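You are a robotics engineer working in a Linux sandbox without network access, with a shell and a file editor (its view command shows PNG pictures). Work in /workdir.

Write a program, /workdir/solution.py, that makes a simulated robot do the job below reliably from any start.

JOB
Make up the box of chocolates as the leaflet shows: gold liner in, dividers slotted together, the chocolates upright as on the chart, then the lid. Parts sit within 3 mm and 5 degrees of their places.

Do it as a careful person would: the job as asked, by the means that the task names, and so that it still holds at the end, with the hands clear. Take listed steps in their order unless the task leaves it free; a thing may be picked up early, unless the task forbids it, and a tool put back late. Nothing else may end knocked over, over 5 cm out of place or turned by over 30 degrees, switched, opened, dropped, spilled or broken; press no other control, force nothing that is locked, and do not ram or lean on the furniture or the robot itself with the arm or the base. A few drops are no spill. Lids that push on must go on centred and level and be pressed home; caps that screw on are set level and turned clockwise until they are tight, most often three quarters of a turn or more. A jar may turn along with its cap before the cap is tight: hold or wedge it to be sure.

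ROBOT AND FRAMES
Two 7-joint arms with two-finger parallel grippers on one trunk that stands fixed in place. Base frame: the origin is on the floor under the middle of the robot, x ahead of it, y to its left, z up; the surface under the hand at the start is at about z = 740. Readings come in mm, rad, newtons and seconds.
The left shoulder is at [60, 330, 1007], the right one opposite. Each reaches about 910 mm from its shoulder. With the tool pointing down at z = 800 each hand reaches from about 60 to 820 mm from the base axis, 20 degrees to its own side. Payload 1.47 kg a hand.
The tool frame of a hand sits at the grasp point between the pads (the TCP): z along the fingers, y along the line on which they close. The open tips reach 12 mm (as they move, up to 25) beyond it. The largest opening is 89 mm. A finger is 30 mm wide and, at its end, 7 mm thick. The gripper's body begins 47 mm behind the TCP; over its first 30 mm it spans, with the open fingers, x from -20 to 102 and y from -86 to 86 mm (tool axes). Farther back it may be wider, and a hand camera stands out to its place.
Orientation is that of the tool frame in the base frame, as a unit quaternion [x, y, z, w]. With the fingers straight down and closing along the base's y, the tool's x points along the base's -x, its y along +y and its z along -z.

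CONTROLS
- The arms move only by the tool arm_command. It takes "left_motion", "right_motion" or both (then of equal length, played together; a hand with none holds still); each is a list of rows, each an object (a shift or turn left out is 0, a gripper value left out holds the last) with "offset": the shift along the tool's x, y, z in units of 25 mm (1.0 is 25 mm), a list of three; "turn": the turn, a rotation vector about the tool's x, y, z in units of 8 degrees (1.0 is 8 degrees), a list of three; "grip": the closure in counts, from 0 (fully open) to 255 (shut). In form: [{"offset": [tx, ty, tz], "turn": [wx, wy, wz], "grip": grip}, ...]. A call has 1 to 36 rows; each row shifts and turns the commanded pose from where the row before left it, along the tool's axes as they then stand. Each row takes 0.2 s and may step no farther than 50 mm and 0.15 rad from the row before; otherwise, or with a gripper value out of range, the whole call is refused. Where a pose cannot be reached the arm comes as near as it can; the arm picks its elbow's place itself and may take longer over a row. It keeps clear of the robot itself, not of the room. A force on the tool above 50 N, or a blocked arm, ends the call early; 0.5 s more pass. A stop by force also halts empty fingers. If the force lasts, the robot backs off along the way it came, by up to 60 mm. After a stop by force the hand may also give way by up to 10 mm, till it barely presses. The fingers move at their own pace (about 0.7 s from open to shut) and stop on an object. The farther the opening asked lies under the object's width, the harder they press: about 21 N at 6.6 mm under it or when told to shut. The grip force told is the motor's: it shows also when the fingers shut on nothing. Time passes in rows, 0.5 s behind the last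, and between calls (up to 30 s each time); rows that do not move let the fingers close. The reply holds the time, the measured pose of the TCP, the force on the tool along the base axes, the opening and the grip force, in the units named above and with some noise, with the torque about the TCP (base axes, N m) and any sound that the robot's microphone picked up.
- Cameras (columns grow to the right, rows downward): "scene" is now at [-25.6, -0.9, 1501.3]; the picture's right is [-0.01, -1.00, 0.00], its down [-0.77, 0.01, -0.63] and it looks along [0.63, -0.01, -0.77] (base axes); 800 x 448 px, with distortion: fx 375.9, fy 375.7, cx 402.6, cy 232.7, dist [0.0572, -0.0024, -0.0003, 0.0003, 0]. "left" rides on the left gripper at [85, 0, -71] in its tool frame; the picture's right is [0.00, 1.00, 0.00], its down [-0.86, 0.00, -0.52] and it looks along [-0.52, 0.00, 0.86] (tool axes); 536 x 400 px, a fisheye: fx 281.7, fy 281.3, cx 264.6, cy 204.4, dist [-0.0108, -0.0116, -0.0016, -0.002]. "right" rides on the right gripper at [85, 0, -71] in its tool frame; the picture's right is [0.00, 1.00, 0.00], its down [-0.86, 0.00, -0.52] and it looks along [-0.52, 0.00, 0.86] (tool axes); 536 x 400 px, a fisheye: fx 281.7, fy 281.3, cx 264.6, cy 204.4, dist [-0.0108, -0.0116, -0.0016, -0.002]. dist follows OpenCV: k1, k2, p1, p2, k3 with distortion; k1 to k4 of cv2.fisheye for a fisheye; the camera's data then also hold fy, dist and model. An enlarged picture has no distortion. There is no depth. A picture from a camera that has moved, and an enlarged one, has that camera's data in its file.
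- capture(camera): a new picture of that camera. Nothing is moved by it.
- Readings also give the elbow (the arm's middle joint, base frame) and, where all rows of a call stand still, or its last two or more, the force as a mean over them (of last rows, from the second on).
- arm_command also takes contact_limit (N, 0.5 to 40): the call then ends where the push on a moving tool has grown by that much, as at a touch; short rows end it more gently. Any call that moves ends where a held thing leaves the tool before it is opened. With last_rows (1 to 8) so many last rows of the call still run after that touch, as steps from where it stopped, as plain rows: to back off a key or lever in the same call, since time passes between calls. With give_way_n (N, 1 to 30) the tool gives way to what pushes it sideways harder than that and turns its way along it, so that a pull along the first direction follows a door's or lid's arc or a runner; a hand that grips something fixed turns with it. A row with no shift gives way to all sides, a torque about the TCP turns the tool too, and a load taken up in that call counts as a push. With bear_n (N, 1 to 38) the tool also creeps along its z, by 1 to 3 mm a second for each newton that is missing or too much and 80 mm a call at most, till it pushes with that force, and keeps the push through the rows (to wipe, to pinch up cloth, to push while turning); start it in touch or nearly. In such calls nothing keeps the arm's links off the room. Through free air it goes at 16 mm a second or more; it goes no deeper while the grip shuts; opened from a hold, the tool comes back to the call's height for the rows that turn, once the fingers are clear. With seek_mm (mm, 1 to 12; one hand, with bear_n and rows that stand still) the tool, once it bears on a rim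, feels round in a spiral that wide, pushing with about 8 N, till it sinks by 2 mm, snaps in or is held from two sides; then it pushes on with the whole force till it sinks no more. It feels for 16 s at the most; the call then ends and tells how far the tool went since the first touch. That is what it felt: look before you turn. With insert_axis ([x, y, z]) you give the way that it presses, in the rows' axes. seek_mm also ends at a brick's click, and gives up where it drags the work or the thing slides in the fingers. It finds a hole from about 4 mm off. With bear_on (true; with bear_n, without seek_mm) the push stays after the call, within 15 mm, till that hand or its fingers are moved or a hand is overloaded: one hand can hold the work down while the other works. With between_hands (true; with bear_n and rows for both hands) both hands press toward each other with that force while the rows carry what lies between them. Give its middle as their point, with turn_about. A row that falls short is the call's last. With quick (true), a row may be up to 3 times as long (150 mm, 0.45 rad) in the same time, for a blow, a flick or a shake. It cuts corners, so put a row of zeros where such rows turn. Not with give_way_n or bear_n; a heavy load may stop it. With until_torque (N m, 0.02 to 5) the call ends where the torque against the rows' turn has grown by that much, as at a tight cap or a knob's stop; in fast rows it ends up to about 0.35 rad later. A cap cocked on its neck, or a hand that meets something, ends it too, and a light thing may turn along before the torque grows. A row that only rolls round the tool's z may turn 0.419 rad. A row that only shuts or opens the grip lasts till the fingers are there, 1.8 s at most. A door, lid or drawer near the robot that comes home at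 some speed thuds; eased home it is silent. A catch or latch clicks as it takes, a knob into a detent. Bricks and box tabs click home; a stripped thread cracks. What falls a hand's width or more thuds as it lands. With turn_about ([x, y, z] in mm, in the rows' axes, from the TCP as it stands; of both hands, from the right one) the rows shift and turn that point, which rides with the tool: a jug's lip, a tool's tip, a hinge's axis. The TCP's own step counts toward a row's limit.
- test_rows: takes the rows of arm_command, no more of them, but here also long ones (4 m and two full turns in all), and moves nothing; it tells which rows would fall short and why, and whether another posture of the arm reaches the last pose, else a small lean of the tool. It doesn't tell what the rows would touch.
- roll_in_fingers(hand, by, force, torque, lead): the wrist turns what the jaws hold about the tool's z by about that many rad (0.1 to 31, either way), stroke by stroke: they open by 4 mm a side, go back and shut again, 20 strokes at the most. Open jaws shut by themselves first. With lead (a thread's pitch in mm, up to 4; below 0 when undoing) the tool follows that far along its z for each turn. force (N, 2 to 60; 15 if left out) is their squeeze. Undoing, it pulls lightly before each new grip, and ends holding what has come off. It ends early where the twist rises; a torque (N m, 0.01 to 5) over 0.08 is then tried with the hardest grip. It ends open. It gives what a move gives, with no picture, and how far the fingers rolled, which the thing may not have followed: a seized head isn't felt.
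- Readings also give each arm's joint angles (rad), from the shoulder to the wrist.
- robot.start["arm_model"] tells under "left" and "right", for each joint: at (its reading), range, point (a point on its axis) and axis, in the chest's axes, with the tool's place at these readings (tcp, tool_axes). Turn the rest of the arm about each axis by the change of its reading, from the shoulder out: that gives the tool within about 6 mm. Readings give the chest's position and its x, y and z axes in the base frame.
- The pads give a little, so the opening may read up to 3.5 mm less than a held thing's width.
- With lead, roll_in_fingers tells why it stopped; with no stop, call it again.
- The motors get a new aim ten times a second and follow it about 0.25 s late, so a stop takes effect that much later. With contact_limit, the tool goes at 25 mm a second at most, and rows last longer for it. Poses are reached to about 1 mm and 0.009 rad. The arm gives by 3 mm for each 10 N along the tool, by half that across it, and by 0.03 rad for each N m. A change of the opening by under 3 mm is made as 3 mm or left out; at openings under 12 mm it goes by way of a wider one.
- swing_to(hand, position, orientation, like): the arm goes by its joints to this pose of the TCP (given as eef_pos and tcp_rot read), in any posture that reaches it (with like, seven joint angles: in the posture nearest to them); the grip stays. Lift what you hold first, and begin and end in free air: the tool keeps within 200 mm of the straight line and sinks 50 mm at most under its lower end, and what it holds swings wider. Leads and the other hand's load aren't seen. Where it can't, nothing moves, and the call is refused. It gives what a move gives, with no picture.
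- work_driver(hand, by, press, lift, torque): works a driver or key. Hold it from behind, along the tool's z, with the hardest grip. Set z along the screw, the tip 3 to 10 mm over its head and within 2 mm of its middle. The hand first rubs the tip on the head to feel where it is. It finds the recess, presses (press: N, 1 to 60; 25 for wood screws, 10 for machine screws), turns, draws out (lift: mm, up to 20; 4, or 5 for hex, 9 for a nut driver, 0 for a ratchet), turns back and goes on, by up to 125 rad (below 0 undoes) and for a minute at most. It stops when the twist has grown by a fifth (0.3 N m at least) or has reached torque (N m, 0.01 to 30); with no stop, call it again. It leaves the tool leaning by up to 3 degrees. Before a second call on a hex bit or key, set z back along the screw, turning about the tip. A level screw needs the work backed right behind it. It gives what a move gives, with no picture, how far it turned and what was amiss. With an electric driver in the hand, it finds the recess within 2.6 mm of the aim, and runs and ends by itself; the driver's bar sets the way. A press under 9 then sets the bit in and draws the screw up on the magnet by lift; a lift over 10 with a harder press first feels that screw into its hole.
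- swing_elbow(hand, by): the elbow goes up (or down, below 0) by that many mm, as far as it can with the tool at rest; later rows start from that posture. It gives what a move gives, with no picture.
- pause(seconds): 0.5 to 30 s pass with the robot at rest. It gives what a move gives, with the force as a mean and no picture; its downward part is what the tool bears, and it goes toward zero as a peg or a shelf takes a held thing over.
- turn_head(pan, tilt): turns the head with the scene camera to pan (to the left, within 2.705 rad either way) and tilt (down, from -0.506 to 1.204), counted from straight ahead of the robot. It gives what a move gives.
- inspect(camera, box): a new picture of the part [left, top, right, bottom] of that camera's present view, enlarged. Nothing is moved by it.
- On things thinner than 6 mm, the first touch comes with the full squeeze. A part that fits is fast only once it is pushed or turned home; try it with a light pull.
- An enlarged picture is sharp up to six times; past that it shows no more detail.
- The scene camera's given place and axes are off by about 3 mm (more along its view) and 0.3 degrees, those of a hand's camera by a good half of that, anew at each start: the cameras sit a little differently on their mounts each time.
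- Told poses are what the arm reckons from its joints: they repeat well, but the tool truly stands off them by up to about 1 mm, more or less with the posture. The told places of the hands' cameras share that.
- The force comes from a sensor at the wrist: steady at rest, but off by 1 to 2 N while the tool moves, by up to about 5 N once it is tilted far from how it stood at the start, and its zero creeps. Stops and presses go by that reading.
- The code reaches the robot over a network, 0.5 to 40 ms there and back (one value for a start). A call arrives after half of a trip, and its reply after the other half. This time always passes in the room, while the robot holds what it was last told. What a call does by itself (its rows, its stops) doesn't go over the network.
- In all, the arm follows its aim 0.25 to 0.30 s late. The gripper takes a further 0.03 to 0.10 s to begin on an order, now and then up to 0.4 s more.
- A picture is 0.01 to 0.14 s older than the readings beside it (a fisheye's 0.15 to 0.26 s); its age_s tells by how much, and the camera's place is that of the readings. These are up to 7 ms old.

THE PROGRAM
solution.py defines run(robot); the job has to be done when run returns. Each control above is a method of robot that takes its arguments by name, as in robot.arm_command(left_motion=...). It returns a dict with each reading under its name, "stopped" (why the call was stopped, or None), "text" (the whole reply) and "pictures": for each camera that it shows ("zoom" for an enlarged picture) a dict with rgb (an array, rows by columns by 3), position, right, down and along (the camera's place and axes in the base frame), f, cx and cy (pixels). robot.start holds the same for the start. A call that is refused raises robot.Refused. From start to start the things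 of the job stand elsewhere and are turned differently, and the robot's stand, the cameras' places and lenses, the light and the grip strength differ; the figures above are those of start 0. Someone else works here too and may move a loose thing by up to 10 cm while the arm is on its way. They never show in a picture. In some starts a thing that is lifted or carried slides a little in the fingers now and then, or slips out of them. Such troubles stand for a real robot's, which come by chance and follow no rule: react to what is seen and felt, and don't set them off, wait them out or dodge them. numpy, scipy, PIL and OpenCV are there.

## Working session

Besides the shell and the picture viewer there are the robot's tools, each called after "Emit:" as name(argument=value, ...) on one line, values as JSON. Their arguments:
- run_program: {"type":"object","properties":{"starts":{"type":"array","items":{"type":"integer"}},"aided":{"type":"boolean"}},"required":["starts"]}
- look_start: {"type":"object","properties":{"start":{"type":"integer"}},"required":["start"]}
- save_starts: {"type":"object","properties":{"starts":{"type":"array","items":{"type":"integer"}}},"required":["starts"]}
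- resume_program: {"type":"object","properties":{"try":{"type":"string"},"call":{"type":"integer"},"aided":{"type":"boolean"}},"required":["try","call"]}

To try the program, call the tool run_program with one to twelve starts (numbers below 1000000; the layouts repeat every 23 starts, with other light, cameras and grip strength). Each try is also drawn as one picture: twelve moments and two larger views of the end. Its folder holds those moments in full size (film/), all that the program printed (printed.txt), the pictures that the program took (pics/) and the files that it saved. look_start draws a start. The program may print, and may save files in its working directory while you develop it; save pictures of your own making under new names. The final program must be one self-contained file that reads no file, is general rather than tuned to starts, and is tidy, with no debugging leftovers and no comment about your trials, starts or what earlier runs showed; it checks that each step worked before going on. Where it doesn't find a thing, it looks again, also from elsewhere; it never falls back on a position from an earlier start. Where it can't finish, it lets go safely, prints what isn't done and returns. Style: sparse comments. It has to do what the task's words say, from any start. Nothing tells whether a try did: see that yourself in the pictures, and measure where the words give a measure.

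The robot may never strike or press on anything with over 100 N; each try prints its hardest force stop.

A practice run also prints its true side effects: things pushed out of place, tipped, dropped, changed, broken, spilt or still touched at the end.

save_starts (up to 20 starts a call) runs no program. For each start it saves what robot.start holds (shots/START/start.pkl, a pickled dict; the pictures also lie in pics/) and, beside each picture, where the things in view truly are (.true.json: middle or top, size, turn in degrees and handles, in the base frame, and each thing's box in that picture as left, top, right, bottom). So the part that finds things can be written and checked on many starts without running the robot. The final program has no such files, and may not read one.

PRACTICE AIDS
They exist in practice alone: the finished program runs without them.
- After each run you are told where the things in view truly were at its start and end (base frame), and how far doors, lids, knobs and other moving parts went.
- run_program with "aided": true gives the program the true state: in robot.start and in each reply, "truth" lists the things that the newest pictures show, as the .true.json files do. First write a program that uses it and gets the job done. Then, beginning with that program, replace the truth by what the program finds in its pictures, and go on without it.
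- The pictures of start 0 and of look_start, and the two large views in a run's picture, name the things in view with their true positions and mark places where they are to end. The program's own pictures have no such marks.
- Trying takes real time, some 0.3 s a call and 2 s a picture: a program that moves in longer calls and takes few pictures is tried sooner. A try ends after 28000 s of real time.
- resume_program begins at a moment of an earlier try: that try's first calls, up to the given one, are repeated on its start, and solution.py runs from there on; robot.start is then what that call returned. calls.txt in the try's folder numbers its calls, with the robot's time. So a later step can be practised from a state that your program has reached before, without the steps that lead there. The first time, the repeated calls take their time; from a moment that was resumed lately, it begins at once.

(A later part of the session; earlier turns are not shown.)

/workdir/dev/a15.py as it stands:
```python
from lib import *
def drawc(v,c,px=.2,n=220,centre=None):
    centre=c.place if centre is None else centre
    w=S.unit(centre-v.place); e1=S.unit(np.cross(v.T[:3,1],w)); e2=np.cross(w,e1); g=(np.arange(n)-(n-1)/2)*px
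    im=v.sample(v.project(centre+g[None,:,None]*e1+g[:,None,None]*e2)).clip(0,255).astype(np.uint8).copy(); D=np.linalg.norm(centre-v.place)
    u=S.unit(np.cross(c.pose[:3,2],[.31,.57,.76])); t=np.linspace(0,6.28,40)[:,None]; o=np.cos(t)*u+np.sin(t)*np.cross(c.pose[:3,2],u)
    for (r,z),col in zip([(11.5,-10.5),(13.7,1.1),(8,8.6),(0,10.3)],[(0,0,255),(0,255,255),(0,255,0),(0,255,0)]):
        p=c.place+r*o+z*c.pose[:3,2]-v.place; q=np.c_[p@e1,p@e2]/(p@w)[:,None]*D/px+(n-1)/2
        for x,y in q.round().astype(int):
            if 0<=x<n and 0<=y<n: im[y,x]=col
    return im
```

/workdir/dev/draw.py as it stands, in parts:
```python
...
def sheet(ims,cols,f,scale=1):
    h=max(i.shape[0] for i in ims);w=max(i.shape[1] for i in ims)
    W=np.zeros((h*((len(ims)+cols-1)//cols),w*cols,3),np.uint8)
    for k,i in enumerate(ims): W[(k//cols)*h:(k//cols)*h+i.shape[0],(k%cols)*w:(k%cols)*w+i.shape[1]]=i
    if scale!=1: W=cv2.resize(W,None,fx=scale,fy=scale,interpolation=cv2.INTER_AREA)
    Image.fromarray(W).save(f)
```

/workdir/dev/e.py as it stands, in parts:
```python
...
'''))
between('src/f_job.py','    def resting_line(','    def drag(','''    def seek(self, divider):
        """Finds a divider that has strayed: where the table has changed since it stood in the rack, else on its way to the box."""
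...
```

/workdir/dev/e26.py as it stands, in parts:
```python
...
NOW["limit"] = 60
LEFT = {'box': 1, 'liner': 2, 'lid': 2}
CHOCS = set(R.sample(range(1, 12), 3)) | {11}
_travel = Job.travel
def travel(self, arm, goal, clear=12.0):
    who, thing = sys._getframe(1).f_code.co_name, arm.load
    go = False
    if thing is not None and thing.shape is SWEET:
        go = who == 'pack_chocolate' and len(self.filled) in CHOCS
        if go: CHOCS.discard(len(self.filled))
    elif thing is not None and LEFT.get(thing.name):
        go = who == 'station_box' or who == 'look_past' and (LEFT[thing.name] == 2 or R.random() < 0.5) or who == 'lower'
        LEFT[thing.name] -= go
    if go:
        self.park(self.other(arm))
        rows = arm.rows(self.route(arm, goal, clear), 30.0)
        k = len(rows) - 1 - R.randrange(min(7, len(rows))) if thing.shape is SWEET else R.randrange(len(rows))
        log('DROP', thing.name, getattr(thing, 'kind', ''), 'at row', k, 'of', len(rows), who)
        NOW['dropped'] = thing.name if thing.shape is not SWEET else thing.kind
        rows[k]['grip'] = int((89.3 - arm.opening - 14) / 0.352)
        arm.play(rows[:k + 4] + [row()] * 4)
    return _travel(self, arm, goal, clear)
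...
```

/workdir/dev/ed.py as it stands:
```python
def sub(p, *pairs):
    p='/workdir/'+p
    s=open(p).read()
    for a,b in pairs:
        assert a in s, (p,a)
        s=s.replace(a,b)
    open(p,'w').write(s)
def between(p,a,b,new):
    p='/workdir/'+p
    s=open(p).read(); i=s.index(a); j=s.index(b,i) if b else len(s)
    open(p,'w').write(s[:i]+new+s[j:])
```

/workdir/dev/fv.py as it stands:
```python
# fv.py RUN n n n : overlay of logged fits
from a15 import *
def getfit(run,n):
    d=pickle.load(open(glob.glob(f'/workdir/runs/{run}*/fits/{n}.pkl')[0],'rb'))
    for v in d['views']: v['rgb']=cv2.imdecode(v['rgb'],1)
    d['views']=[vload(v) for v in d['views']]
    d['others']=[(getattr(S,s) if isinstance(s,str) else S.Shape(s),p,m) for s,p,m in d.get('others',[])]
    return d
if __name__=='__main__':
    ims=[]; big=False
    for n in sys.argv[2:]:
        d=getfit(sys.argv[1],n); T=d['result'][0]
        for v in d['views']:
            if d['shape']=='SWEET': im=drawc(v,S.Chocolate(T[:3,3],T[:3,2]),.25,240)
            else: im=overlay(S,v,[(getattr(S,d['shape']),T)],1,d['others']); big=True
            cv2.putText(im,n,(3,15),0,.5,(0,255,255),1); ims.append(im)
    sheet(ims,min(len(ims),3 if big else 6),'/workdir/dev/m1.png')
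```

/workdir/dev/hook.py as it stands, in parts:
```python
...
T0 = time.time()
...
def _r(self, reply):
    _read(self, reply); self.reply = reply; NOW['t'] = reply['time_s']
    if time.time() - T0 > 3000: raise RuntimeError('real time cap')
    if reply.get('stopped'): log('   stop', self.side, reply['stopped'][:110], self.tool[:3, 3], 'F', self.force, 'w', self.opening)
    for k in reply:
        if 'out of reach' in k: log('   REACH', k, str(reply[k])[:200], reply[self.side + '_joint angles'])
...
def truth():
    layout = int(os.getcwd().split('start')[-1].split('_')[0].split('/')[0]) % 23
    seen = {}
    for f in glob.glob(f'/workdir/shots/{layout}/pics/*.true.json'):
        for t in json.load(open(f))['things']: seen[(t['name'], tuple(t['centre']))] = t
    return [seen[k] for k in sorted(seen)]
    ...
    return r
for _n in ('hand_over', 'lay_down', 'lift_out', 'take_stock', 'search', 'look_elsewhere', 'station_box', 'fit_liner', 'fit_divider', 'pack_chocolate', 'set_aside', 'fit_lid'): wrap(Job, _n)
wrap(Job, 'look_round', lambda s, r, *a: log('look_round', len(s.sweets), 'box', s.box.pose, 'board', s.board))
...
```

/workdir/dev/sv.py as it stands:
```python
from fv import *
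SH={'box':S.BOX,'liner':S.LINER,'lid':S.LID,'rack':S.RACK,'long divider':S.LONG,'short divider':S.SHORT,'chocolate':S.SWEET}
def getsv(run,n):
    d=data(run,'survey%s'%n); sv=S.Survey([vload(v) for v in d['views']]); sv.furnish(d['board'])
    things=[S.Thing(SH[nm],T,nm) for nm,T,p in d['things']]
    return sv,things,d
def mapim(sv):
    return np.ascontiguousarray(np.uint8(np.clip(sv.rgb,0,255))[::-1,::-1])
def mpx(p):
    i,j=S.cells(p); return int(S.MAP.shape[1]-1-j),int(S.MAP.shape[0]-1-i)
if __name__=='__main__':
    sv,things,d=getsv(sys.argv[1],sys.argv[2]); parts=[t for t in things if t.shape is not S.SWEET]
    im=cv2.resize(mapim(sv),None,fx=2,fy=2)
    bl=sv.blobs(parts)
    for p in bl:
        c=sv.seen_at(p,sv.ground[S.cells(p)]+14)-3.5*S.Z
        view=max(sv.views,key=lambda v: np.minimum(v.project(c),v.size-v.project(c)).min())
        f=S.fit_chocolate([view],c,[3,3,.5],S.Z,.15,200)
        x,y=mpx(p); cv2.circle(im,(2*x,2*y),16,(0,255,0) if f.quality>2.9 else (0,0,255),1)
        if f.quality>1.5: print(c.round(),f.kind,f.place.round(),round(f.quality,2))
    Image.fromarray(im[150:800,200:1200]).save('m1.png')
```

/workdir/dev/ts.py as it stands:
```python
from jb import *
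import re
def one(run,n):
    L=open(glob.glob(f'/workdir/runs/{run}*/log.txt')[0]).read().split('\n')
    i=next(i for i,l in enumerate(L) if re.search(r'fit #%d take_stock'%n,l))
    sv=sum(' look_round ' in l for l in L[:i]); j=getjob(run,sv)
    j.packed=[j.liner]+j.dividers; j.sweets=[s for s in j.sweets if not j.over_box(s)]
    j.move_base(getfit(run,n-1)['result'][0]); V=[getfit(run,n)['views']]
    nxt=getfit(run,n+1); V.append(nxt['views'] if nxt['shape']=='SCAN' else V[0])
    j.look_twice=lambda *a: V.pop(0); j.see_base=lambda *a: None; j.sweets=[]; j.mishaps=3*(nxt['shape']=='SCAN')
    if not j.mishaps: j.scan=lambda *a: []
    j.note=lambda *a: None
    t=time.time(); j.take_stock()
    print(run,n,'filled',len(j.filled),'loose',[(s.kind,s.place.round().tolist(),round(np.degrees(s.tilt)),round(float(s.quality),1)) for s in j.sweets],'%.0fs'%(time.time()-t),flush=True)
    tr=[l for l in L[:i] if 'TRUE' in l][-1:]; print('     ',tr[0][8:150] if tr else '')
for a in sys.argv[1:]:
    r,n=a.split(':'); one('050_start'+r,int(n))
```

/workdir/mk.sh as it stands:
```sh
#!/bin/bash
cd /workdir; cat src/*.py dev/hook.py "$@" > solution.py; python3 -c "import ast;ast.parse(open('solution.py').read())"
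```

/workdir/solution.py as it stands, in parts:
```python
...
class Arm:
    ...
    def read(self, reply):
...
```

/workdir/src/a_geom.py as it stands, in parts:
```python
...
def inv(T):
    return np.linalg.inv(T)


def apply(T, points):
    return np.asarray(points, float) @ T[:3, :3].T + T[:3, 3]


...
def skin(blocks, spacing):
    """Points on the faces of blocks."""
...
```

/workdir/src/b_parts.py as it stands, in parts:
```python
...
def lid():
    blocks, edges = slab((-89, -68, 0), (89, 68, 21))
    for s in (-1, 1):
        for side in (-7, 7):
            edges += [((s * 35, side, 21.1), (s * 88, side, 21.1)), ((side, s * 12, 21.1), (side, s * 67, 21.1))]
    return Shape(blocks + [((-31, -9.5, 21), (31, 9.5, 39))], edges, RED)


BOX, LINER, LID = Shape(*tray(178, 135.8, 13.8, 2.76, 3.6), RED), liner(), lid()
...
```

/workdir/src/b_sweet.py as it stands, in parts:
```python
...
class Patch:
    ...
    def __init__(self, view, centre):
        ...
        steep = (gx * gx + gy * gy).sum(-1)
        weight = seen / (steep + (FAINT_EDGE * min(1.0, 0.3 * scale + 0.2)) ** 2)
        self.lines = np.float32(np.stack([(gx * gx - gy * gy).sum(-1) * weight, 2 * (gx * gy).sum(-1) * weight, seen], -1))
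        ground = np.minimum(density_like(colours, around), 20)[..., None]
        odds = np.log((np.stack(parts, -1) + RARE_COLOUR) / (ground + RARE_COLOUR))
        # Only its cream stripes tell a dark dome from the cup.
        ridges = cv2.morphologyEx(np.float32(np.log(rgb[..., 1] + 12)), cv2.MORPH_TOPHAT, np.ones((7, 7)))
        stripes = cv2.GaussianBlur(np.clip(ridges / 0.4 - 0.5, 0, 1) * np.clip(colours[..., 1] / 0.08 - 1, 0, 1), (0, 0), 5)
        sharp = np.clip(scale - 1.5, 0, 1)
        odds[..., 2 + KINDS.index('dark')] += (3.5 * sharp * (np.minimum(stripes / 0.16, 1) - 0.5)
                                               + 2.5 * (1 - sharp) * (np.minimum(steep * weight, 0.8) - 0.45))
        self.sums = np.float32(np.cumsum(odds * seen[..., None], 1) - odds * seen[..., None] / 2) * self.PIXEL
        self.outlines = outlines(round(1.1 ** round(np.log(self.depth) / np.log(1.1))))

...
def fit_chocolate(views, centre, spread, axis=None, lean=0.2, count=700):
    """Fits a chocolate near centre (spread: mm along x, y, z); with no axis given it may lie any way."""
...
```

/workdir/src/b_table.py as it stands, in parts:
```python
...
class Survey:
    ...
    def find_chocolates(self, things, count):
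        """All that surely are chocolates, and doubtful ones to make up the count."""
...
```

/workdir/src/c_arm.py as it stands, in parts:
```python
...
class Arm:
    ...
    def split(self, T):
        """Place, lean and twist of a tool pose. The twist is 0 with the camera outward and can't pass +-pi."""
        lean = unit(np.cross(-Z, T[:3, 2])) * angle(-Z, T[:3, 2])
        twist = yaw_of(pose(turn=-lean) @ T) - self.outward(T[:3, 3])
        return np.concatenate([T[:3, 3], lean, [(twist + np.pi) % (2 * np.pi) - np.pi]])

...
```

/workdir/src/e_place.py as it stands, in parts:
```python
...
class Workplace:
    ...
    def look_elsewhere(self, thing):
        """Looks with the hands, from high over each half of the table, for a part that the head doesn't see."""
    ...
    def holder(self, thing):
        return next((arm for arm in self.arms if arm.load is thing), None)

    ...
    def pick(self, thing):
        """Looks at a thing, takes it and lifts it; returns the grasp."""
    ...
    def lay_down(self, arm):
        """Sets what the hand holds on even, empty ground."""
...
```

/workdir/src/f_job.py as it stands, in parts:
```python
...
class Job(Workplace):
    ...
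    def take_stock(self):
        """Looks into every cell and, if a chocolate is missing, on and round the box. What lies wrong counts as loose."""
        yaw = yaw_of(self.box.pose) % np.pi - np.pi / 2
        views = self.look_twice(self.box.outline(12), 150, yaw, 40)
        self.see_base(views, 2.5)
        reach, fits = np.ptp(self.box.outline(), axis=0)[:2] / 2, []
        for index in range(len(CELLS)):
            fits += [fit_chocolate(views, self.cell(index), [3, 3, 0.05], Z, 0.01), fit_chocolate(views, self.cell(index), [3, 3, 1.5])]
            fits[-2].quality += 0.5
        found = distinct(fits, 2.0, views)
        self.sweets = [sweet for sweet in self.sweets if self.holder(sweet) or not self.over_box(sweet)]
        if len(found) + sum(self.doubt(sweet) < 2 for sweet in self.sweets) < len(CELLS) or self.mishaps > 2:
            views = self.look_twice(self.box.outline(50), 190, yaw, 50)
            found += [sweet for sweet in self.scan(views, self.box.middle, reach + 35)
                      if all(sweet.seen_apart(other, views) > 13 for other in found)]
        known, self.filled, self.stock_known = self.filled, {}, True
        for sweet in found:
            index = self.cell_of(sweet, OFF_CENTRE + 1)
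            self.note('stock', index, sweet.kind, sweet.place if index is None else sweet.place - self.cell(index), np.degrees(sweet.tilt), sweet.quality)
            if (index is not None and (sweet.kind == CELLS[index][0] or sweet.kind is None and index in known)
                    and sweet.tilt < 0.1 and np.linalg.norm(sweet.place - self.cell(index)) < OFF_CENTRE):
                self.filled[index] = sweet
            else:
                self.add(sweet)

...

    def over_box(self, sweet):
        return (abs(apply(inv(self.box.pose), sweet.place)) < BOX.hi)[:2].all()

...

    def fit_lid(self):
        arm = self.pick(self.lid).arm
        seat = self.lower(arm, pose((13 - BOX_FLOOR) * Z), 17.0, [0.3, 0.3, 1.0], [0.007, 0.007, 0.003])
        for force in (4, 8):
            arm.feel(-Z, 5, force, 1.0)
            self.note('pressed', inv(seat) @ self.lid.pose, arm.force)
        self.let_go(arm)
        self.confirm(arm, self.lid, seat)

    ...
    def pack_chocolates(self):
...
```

```bash
cd /workdir/dev; cat > t10.py <<'E'
from fv import *
ims=[]
for run,n,c in (('161',303,[395,61,757]),('161',305,[395,61,757]),('161',297,[399,57,758]),('161',303,[477,-63,756]),('160',207,[514,-43,754]),('160',258,[476,-174,753])):
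    V=getfit('050_start'+run,n)['views']; c=np.array(c,float)
    R=[S.fit_chocolate(V,c,[3,3,.05],S.Z,.01)]+[S.fit_chocolate(V,c,[3,3,1.5]) for _ in range(3)]+[S.fit_chocolate(V,c,[3,3,1.5],-S.Z,.8)]
    print(run,n,['%s t%.0f q%.2f'%(s.kind,np.degrees(s.tilt),s.quality) for s in R],[round(v.f/np.linalg.norm(v.place-c),1) for v in V])
    ims+=[drawc(v,R[-1],.25,200) for v in V[:2]]
sheet(ims,6,'/workdir/dev/m1.png')
E
python3 t10.py
```

```text
161 303 ['dark t0 q2.92', 'dark t139 q3.29', 'dark t140 q3.28', 'dark t140 q3.31', 'dark t139 q3.30'] [np.float64(1.6), np.float64(1.8)]
161 305 ['dark t0 q2.79', 'dark t134 q3.26', 'dark t136 q3.32', 'dark t132 q3.34', 'dark t136 q3.33'] [np.float64(1.7), np.float64(1.8)]
161 297 ['dark t0 q3.02', 'dark t14 q3.42', 'dark t135 q3.32', 'dark t134 q3.33', 'dark t32 q3.49'] [np.float64(1.7), np.float64(1.8)]
161 303 ['dark t0 q4.50', 'dark t4 q4.57', 'dark t4 q4.57', 'dark t5 q4.58', 'dark t9 q4.56'] [np.float64(1.9), np.float64(1.8)]
160 207 ['dark t1 q3.73', 'dark t4 q3.77', 'dark t3 q3.74', 'dark t3 q3.75', 'None t115 q3.72'] [np.float64(1.9), np.float64(1.9)]
160 258 ['dark t1 q3.64', 'None t138 q3.93', 'None t136 q3.93', 'None t137 q3.92', 'None t136 q3.93'] [np.float64(1.8), np.float64(1.5)]
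```

View /workdir/dev/m1.png

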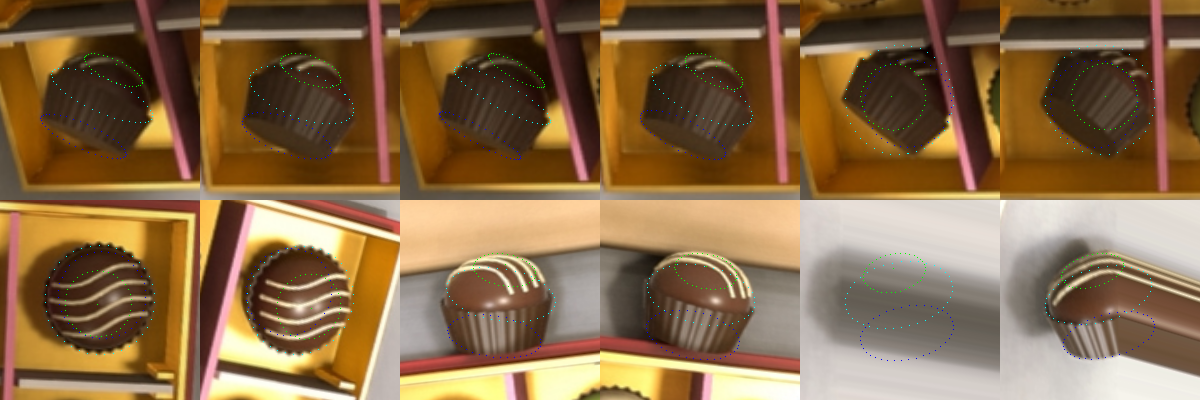

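```bash
cd /workdir/dev; export OMP_NUM_THREADS=1; cat > t11.py <<'E'
from sv import *
q=[];bad=[];sc=[]
for run in sorted(glob.glob('/workdir/runs/040_*')+glob.glob('/workdir/runs/049_*')):
    run=run.split('/')[-1]; sv,things,d=getsv(run,1); parts=[t for t in things if t.shape is not S.SWEET]
    F=sv.find_chocolates(parts,12); tr=[t for t in truth(int(run.split('start')[1])) if 'choc' in t['name'] and 'box' not in t['name'] or any(k in t['name'] for k in ('gold foil','raspb','strawb','green tea'))]
    for s in F:
        t=min(tr,key=lambda t:np.linalg.norm(s.place-t['centre']))
        if np.linalg.norm(s.place-t['centre'])>12: bad.append((run[-3:],s.kind,round(s.quality,1)))
        elif 'dark' in t['name']: q.append(s.quality); sc.append(sv.views[3].f/np.linalg.norm(sv.eye-s.place))
    if len(F)!=12: bad.append((run[-3:],len(F)))
print(len(q),np.percentile(q,[0,10,50,100]),'scale',np.percentile(sc,[0,50,100]),bad)
E
python3 t11.py > /tmp/a.txt & sleep 3; sed -i 's/sharp = np.clip(scale - 1.5, 0, 1)/sharp = np.clip(2 * scale - 2, 0, 1)/' ../src/b_sweet.py; python3 t11.py > /tmp/b.txt; wait; cat /tmp/a.txt /tmp/b.txt; python3 t10.py | cut -c1-110
```

```text
48 [3.99 4.21 4.61 5.1 ] scale [1.24 1.4  1.52] [('119', 'green tea', np.float64(6.3)), ('119', 'white', np.float64(5.5)), ('119', 'raspberry', np.float64(4.6)), ('124', 'white', np.float64(6.1)), ('124', 'green tea', np.float64(6.0)), ('124', 'raspberry', np.float64(4.1)), ('128', 'green tea', np.float64(5.4)), ('128', 'raspberry', np.float64(4.5)), ('128', 'white', np.float64(3.8)), ('130', 'green tea', np.float64(6.2)), ('130', 'white', np.float64(5.6)), ('130', 'raspberry', np.float64(4.2)), ('132', 'green tea', np.float64(6.4)), ('132', 'white', np.float64(6.0)), ('132', 'raspberry', np.float64(3.1)), ('133',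 'green tea', np.float64(6.1)), ('133', 'white', np.float64(5.6)), ('133', 'raspberry', np.float64(4.2)), ('134', 'green tea', np.float64(6.0)), ('134', 'white', np.float64(5.6)), ('134', 'raspberry', np.float64(4.8)), ('135', 'green tea', np.float64(6.2)), ('135', 'white', np.float64(5.9)), ('135', 'raspberry', np.float64(5.0)), ('136', 'green tea', np.float64(5.9)), ('136', 'white', np.float64(5.2)), ('136', 'raspberry', np.float64(4.2)), ('137', 'green tea', np.float64(5.2)), ('137', 'raspberry', np.float64(5.1)), ('137', 'white', np.float64(4.4)), ('138', 'white', np.float64(5.8)), ('138', 'green tea', np.float64(5.5)), ('138', 'raspberry', np.float64(4.3)), ('139', 'green tea', np.float64(5.8)), ('139', 'white', np.float64(5.7)), ('139', 'raspberry', np.float64(4.8)), ('140', 'green tea', np.float64(6.2)), ('140', 'raspberry', np.float64(4.8)), ('140', 'dark', np.float64(4.8)), ('141', 'green tea', np.float64(6.2)), ('141', 'white', np.float64(6.1)), ('141', 'raspberry', np.float64(4.2)), ('142', 'green tea', np.float64(6.0)), ('142', 'white', np.float64(5.8)), ('142', 'raspberry', np.float64(4.9)), ('143', 'green tea', np.float64(5.9)), ('143', 'white', np.float64(5.1)), ('143', 'raspberry', np.float64(4.8)), ('144', 'green tea', np.float64(6.1)), ('144', 'white', np.float64(5.8)), ('144', 'raspberry', np.float64(4.6)), ('145', 'white', np.float64(6.0)), ('145', 'green tea', np.float64(5.0)), ('145', 'raspberry', np.float64(4.9)), ('146', 'green tea', np.float64(6.1)), ('146', 'white', np.float64(5.7)), ('146', 'raspberry', np.float64(3.9)), ('147', 'green tea', np.float64(5.7)), ('147', 'white', np.float64(5.6)), ('147', 'raspberry', np.float64(4.2)), ('148', 'white', np.float64(6.5)), ('148', 'green tea', np.float64(6.0)), ('148', 'raspberry', np.float64(4.4)), ('149',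 'white', np.float64(5.9)), ('149', 'green tea', np.float64(5.8)), ('149', 'raspberry', np.float64(4.8)), ('150', 'green tea', np.float64(5.9)), ('150', 'white', np.float64(5.9)), ('150', 'raspberry', np.float64(3.7)), ('151', 'white', np.float64(6.4)), ('151', 'green tea', np.float64(5.3)), ('151', 'raspberry', np.float64(4.5))]
48 [3.46 3.89 4.28 5.06] scale [1.23 1.4  1.52] [('119', 'green tea', np.float64(6.3)), ('119', 'white', np.float64(5.5)), ('119', 'raspberry', np.float64(4.6)), ('124', 'white', np.float64(6.1)), ('124', 'green tea', np.float64(6.0)), ('124', 'raspberry', np.float64(4.1)), ('128', 'green tea', np.float64(5.4)), ('128', 'raspberry', np.float64(4.5)), ('128', 'white', np.float64(3.8)), ('130', 'green tea', np.float64(6.2)), ('130', 'white', np.float64(5.6)), ('130', 'raspberry', np.float64(4.2)), ('132', 'green tea', np.float64(6.4)), ('132', 'white', np.float64(6.0)), ('132', 'raspberry', np.float64(3.1)), ('133', 'green tea', np.float64(6.1)), ('133', 'white', np.float64(5.6)), ('133', 'raspberry', np.float64(4.2)), ('134', 'green tea', np.float64(6.0)), ('134', 'white', np.float64(5.6)), ('134', 'raspberry', np.float64(4.8)), ('135', 'green tea', np.float64(6.2)), ('135', 'white', np.float64(5.9)), ('135', 'raspberry', np.float64(5.0)), ('136', 'green tea', np.float64(5.9)), ('136', 'white', np.float64(5.2)), ('136', 'raspberry', np.float64(4.2)), ('137', 'green tea', np.float64(5.2)), ('137', 'raspberry', np.float64(5.1)), ('137', 'white', np.float64(4.4)), ('138', 'white', np.float64(5.8)), ('138', 'green tea', np.float64(5.5)), ('138', 'raspberry', np.float64(4.3)), ('139', 'green tea', np.float64(5.8)), ('139', 'white', np.float64(5.7)), ('139', 'raspberry', np.float64(4.8)), ('140', 'green tea', np.float64(6.2)), ('140', 'raspberry', np.float64(4.8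)), ('140', 'dark', np.float64(4.5)), ('141', 'green tea', np.float64(6.2)), ('141', 'white', np.float64(6.1)), ('141', 'raspberry', np.float64(4.2)), ('142', 'green tea', np.float64(6.0)), ('142', 'white', np.float64(5.8)), ('142', 'raspberry', np.float64(4.9)), ('143', 'green tea', np.float64(5.9)), ('143', 'white', np.float64(5.1)), ('143', 'raspberry', np.float64(4.8)), ('144', 'green tea', np.float64(6.1)), ('144', 'white', np.float64(5.8)), ('144', 'raspberry', np.float64(4.6)), ('145', 'white', np.float64(6.0)), ('145', 'green tea', np.float64(5.0)), ('145', 'raspberry', np.float64(4.9)), ('146', 'green tea', np.float64(6.1)), ('146', 'white', np.float64(5.7)), ('146', 'raspberry', np.float64(3.9)), ('147', 'green tea', np.float64(5.7)), ('147', 'white', np.float64(5.6)), ('147', 'raspberry', np.float64(4.2)), ('148', 'white', np.float64(6.5)), ('148', 'green tea', np.float64(6.0)), ('148', 'raspberry', np.float64(4.4)), ('149', 'white', np.float64(5.9)), ('149', 'green tea', np.float64(5.8)), ('149', 'raspberry', np.float64(4.8)), ('150', 'green tea', np.float64(5.9)), ('150', 'white', np.float64(5.9)), ('150', 'raspberry', np.float64(3.7)), ('151', 'white', np.float64(6.4)), ('151', 'green tea', np.float64(5.3)), ('151', 'raspberry', np.float64(4.5))]
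161 303 ['dark t0 q1.97', 'dark t139 q3.26', 'dark t139 q3.27', 'dark t140 q3.28', 'dark t140 q3.27'] [np.floa
161 305 ['dark t1 q1.89', 'dark t137 q3.26', 'dark t137 q3.29', 'dark t137 q3.27', 'dark t137 q3.29'] [np.floa
161 297 ['dark t0 q2.08', 'dark t133 q3.29', 'dark t135 q3.30', 'dark t133 q3.28', 'dark t133 q3.31'] [np.floa
161 303 ['dark t0 q4.81', 'dark t5 q4.88', 'dark t6 q4.90', 'dark t7 q4.88', 'dark t8 q4.90'] [np.float64(1.9)
160 207 ['dark t1 q3.33', 'None t112 q3.79', 'None t113 q3.76', 'dark t112 q3.76', 'None t116 q3.73'] [np.floa
160 258 ['dark t1 q2.97', 'dark t136 q3.98', 'dark t138 q3.99', 'dark t136 q3.99', 'dark t137 q3.99'] [np.floa
```

```bash
cd /workdir/dev; python3 - <<'E'
from ed import *
sub('src/b_sweet.py',("np.clip(2 * scale - 2, 0, 1)","np.clip(2.5 * scale - 3, 0, 1)"))
sub('src/f_job.py',
("""    def fit_lid(self):
        arm = self.pick(self.lid).arm
""","""    def reopen(self):
        \"\"\"A lid that fell or jammed may have shifted the chocolates, so they are checked once more.\"\"\"
        if self.lid.pose is None:
            self.look_elsewhere(self.lid)
        if any(self.over_box(point) for point in apply(self.lid.pose, skin(LID.blocks, 10.0))):
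            self.lay_down(self.pick(self.lid).arm)
        mishaps, self.stock_known = self.mishaps, False
        self.pack_chocolates()
        self.mishaps = mishaps

    def fit_lid(self):
        if self.mishaps and not self.holder(self.lid):
            self.reopen()
        arm = self.pick(self.lid).arm
"""),
("""    def over_box(self, sweet):
        return (abs(apply(inv(self.box.pose), sweet.place)) < BOX.hi)[:2].all()""","""    def over_box(self, point):
        return (abs(apply(inv(self.box.pose), point)) < BOX.hi)[:2].all()"""),
("self.over_box(sweet)","self.over_box(sweet.place)"))
E
sed -i 's/j.over_box(s)/j.over_box(s.place)/' ts.py; cd ..; grep -n "over_box" src/*.py dev/hook.py; grep -n "def skin" -B1 -A12 src/*.py; sed -n '/def find(/,/def find_rack/p' src/b_table.py
```

```text
src/f_job.py:353:        self.sweets = [sweet for sweet in self.sweets if self.holder(sweet) or not self.over_box(sweet.place)]
src/f_job.py:384:                found = [sweet for sweet in self.scan(views, place, reach) if not self.over_box(sweet.place)]
src/f_job.py:393:    def over_box(self, point):
src/f_job.py:422:        if any(self.over_box(point) for point in apply(self.lid.pose, skin(LID.blocks, 10.0))):
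src/f_job.py:447:        likely = [sweet for sweet in self.sweets if self.over_box(sweet.place) or self.doubt(sweet) < 2]
src/f_job.py:451:        if self.over_box(sweet.place) and not self.holder(sweet):
src/a_geom.py-129-
src/a_geom.py:130:def skin(blocks, spacing):
src/a_geom.py-131-    """Points on the faces of blocks."""
src/a_geom.py-132-    points = []
src/a_geom.py-133-    for lo, hi in np.array(blocks, float):
src/a_geom.py-134-        grid = np.stack(np.meshgrid(*[np.linspace(a, b, int((b - a) / spacing) + 2) for a, b in zip(lo, hi)]), -1)
src/a_geom.py-135-        points.append(grid[((grid == lo) | (grid == hi)).any(-1)])
src/a_geom.py-136-    return np.vstack(points)
src/a_geom.py-137-
src/a_geom.py-138-
src/a_geom.py-139-def tip_reach(opening):
src/a_geom.py-140-    """How far the finger tips lie beyond the TCP."""
src/a_geom.py-141-    return np.sqrt(55 ** 2 - (opening / 2 - 9.2) ** 2) - 29.5
src/a_geom.py-142-
    def find(self, shape, beside=(), over=()):
        """The pose of the box, the liner or the lid, which may lie over other things; None if it doesn't show."""
        if shape is LINER:
            image = band(self.yellow, 0.6, 2, 0.12) * band(self.red, 0.08, 0.55)
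        else:
            image = band(self.red, 0.72, 2, 0.2)
        if shape is BOX:
            image = ndimage.grey_opening(image, 9) - 2 * (ndimage.grey_closing(image, 17) - image)
        size = shape.hi - shape.lo
        pattern = ribboned if shape is LID else oblong(size[0] + 4, size[1] + 4, 12)
        point, yaw, score = match(image * self.open * ~self.covered(beside), pattern, 132, np.radians(np.arange(0, 180, 3)))
        fits, rise = [], 20 if shape is LID else size[2] / 2
        for ground in [self.ground] + [np.maximum(self.ground, thing.top()) for thing in over]:
            for T in self.rests(shape, self.seen_at(point, TABLE + 6 + rise), yaw, ground):
                T[:2, 3] = self.seen_at(point, T[2, 3] + rise)[:2]
                fits.append(fit(self.views, shape, T, [4, 4, 0.5, 0.006, 0.006, 0.04]))
        T, quality = max(fits, key=lambda result: result[1])
        if quality < 0.6:
            fits.append(sure_fit(self.views, shape, T, [3, 3, 2, 0.04, 0.04, 0.03]))
        T, quality = max(fits, key=lambda result: result[1])
        return T if score > 0.35 and quality > 0.5 else None

    def find_rack(self, count=3, beside=()):
```

```bash
cd /workdir; sed -e "s/LEFT = {'box': 1, 'liner': 2, 'lid': 2}/LEFT = {'lid': 2}; DARK = [1, 1]/" -e "s/CHOCS = set(R.sample(range(1, 12), 3)) | {11}/CHOCS = set(R.sample(range(1, 12), 2))/" -e "s/        if go: CHOCS.discard(len(self.filled))/        if go: CHOCS.discard(len(self.filled))\n        elif who == 'pack_chocolate' and thing.kind == 'dark' and DARK: go = DARK.pop()/" dev/e26.py > dev/e27.py; python3 - <<'E'
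import re
s=open('/workdir/dev/hook.py').read()
s=s.replace("'set_aside', 'fit_lid')","'set_aside', 'fit_lid', 'reopen')").replace("time.time() - T0 > 3000","time.time() - T0 > 2700")
open('/workdir/dev/hook.py','w').write(s)
E
./mk.sh dev/e27.py && grep -c "DARK\|def reopen\|check_time" solution.py; tar czf bak/src_051.tgz src
```

```text
6
```

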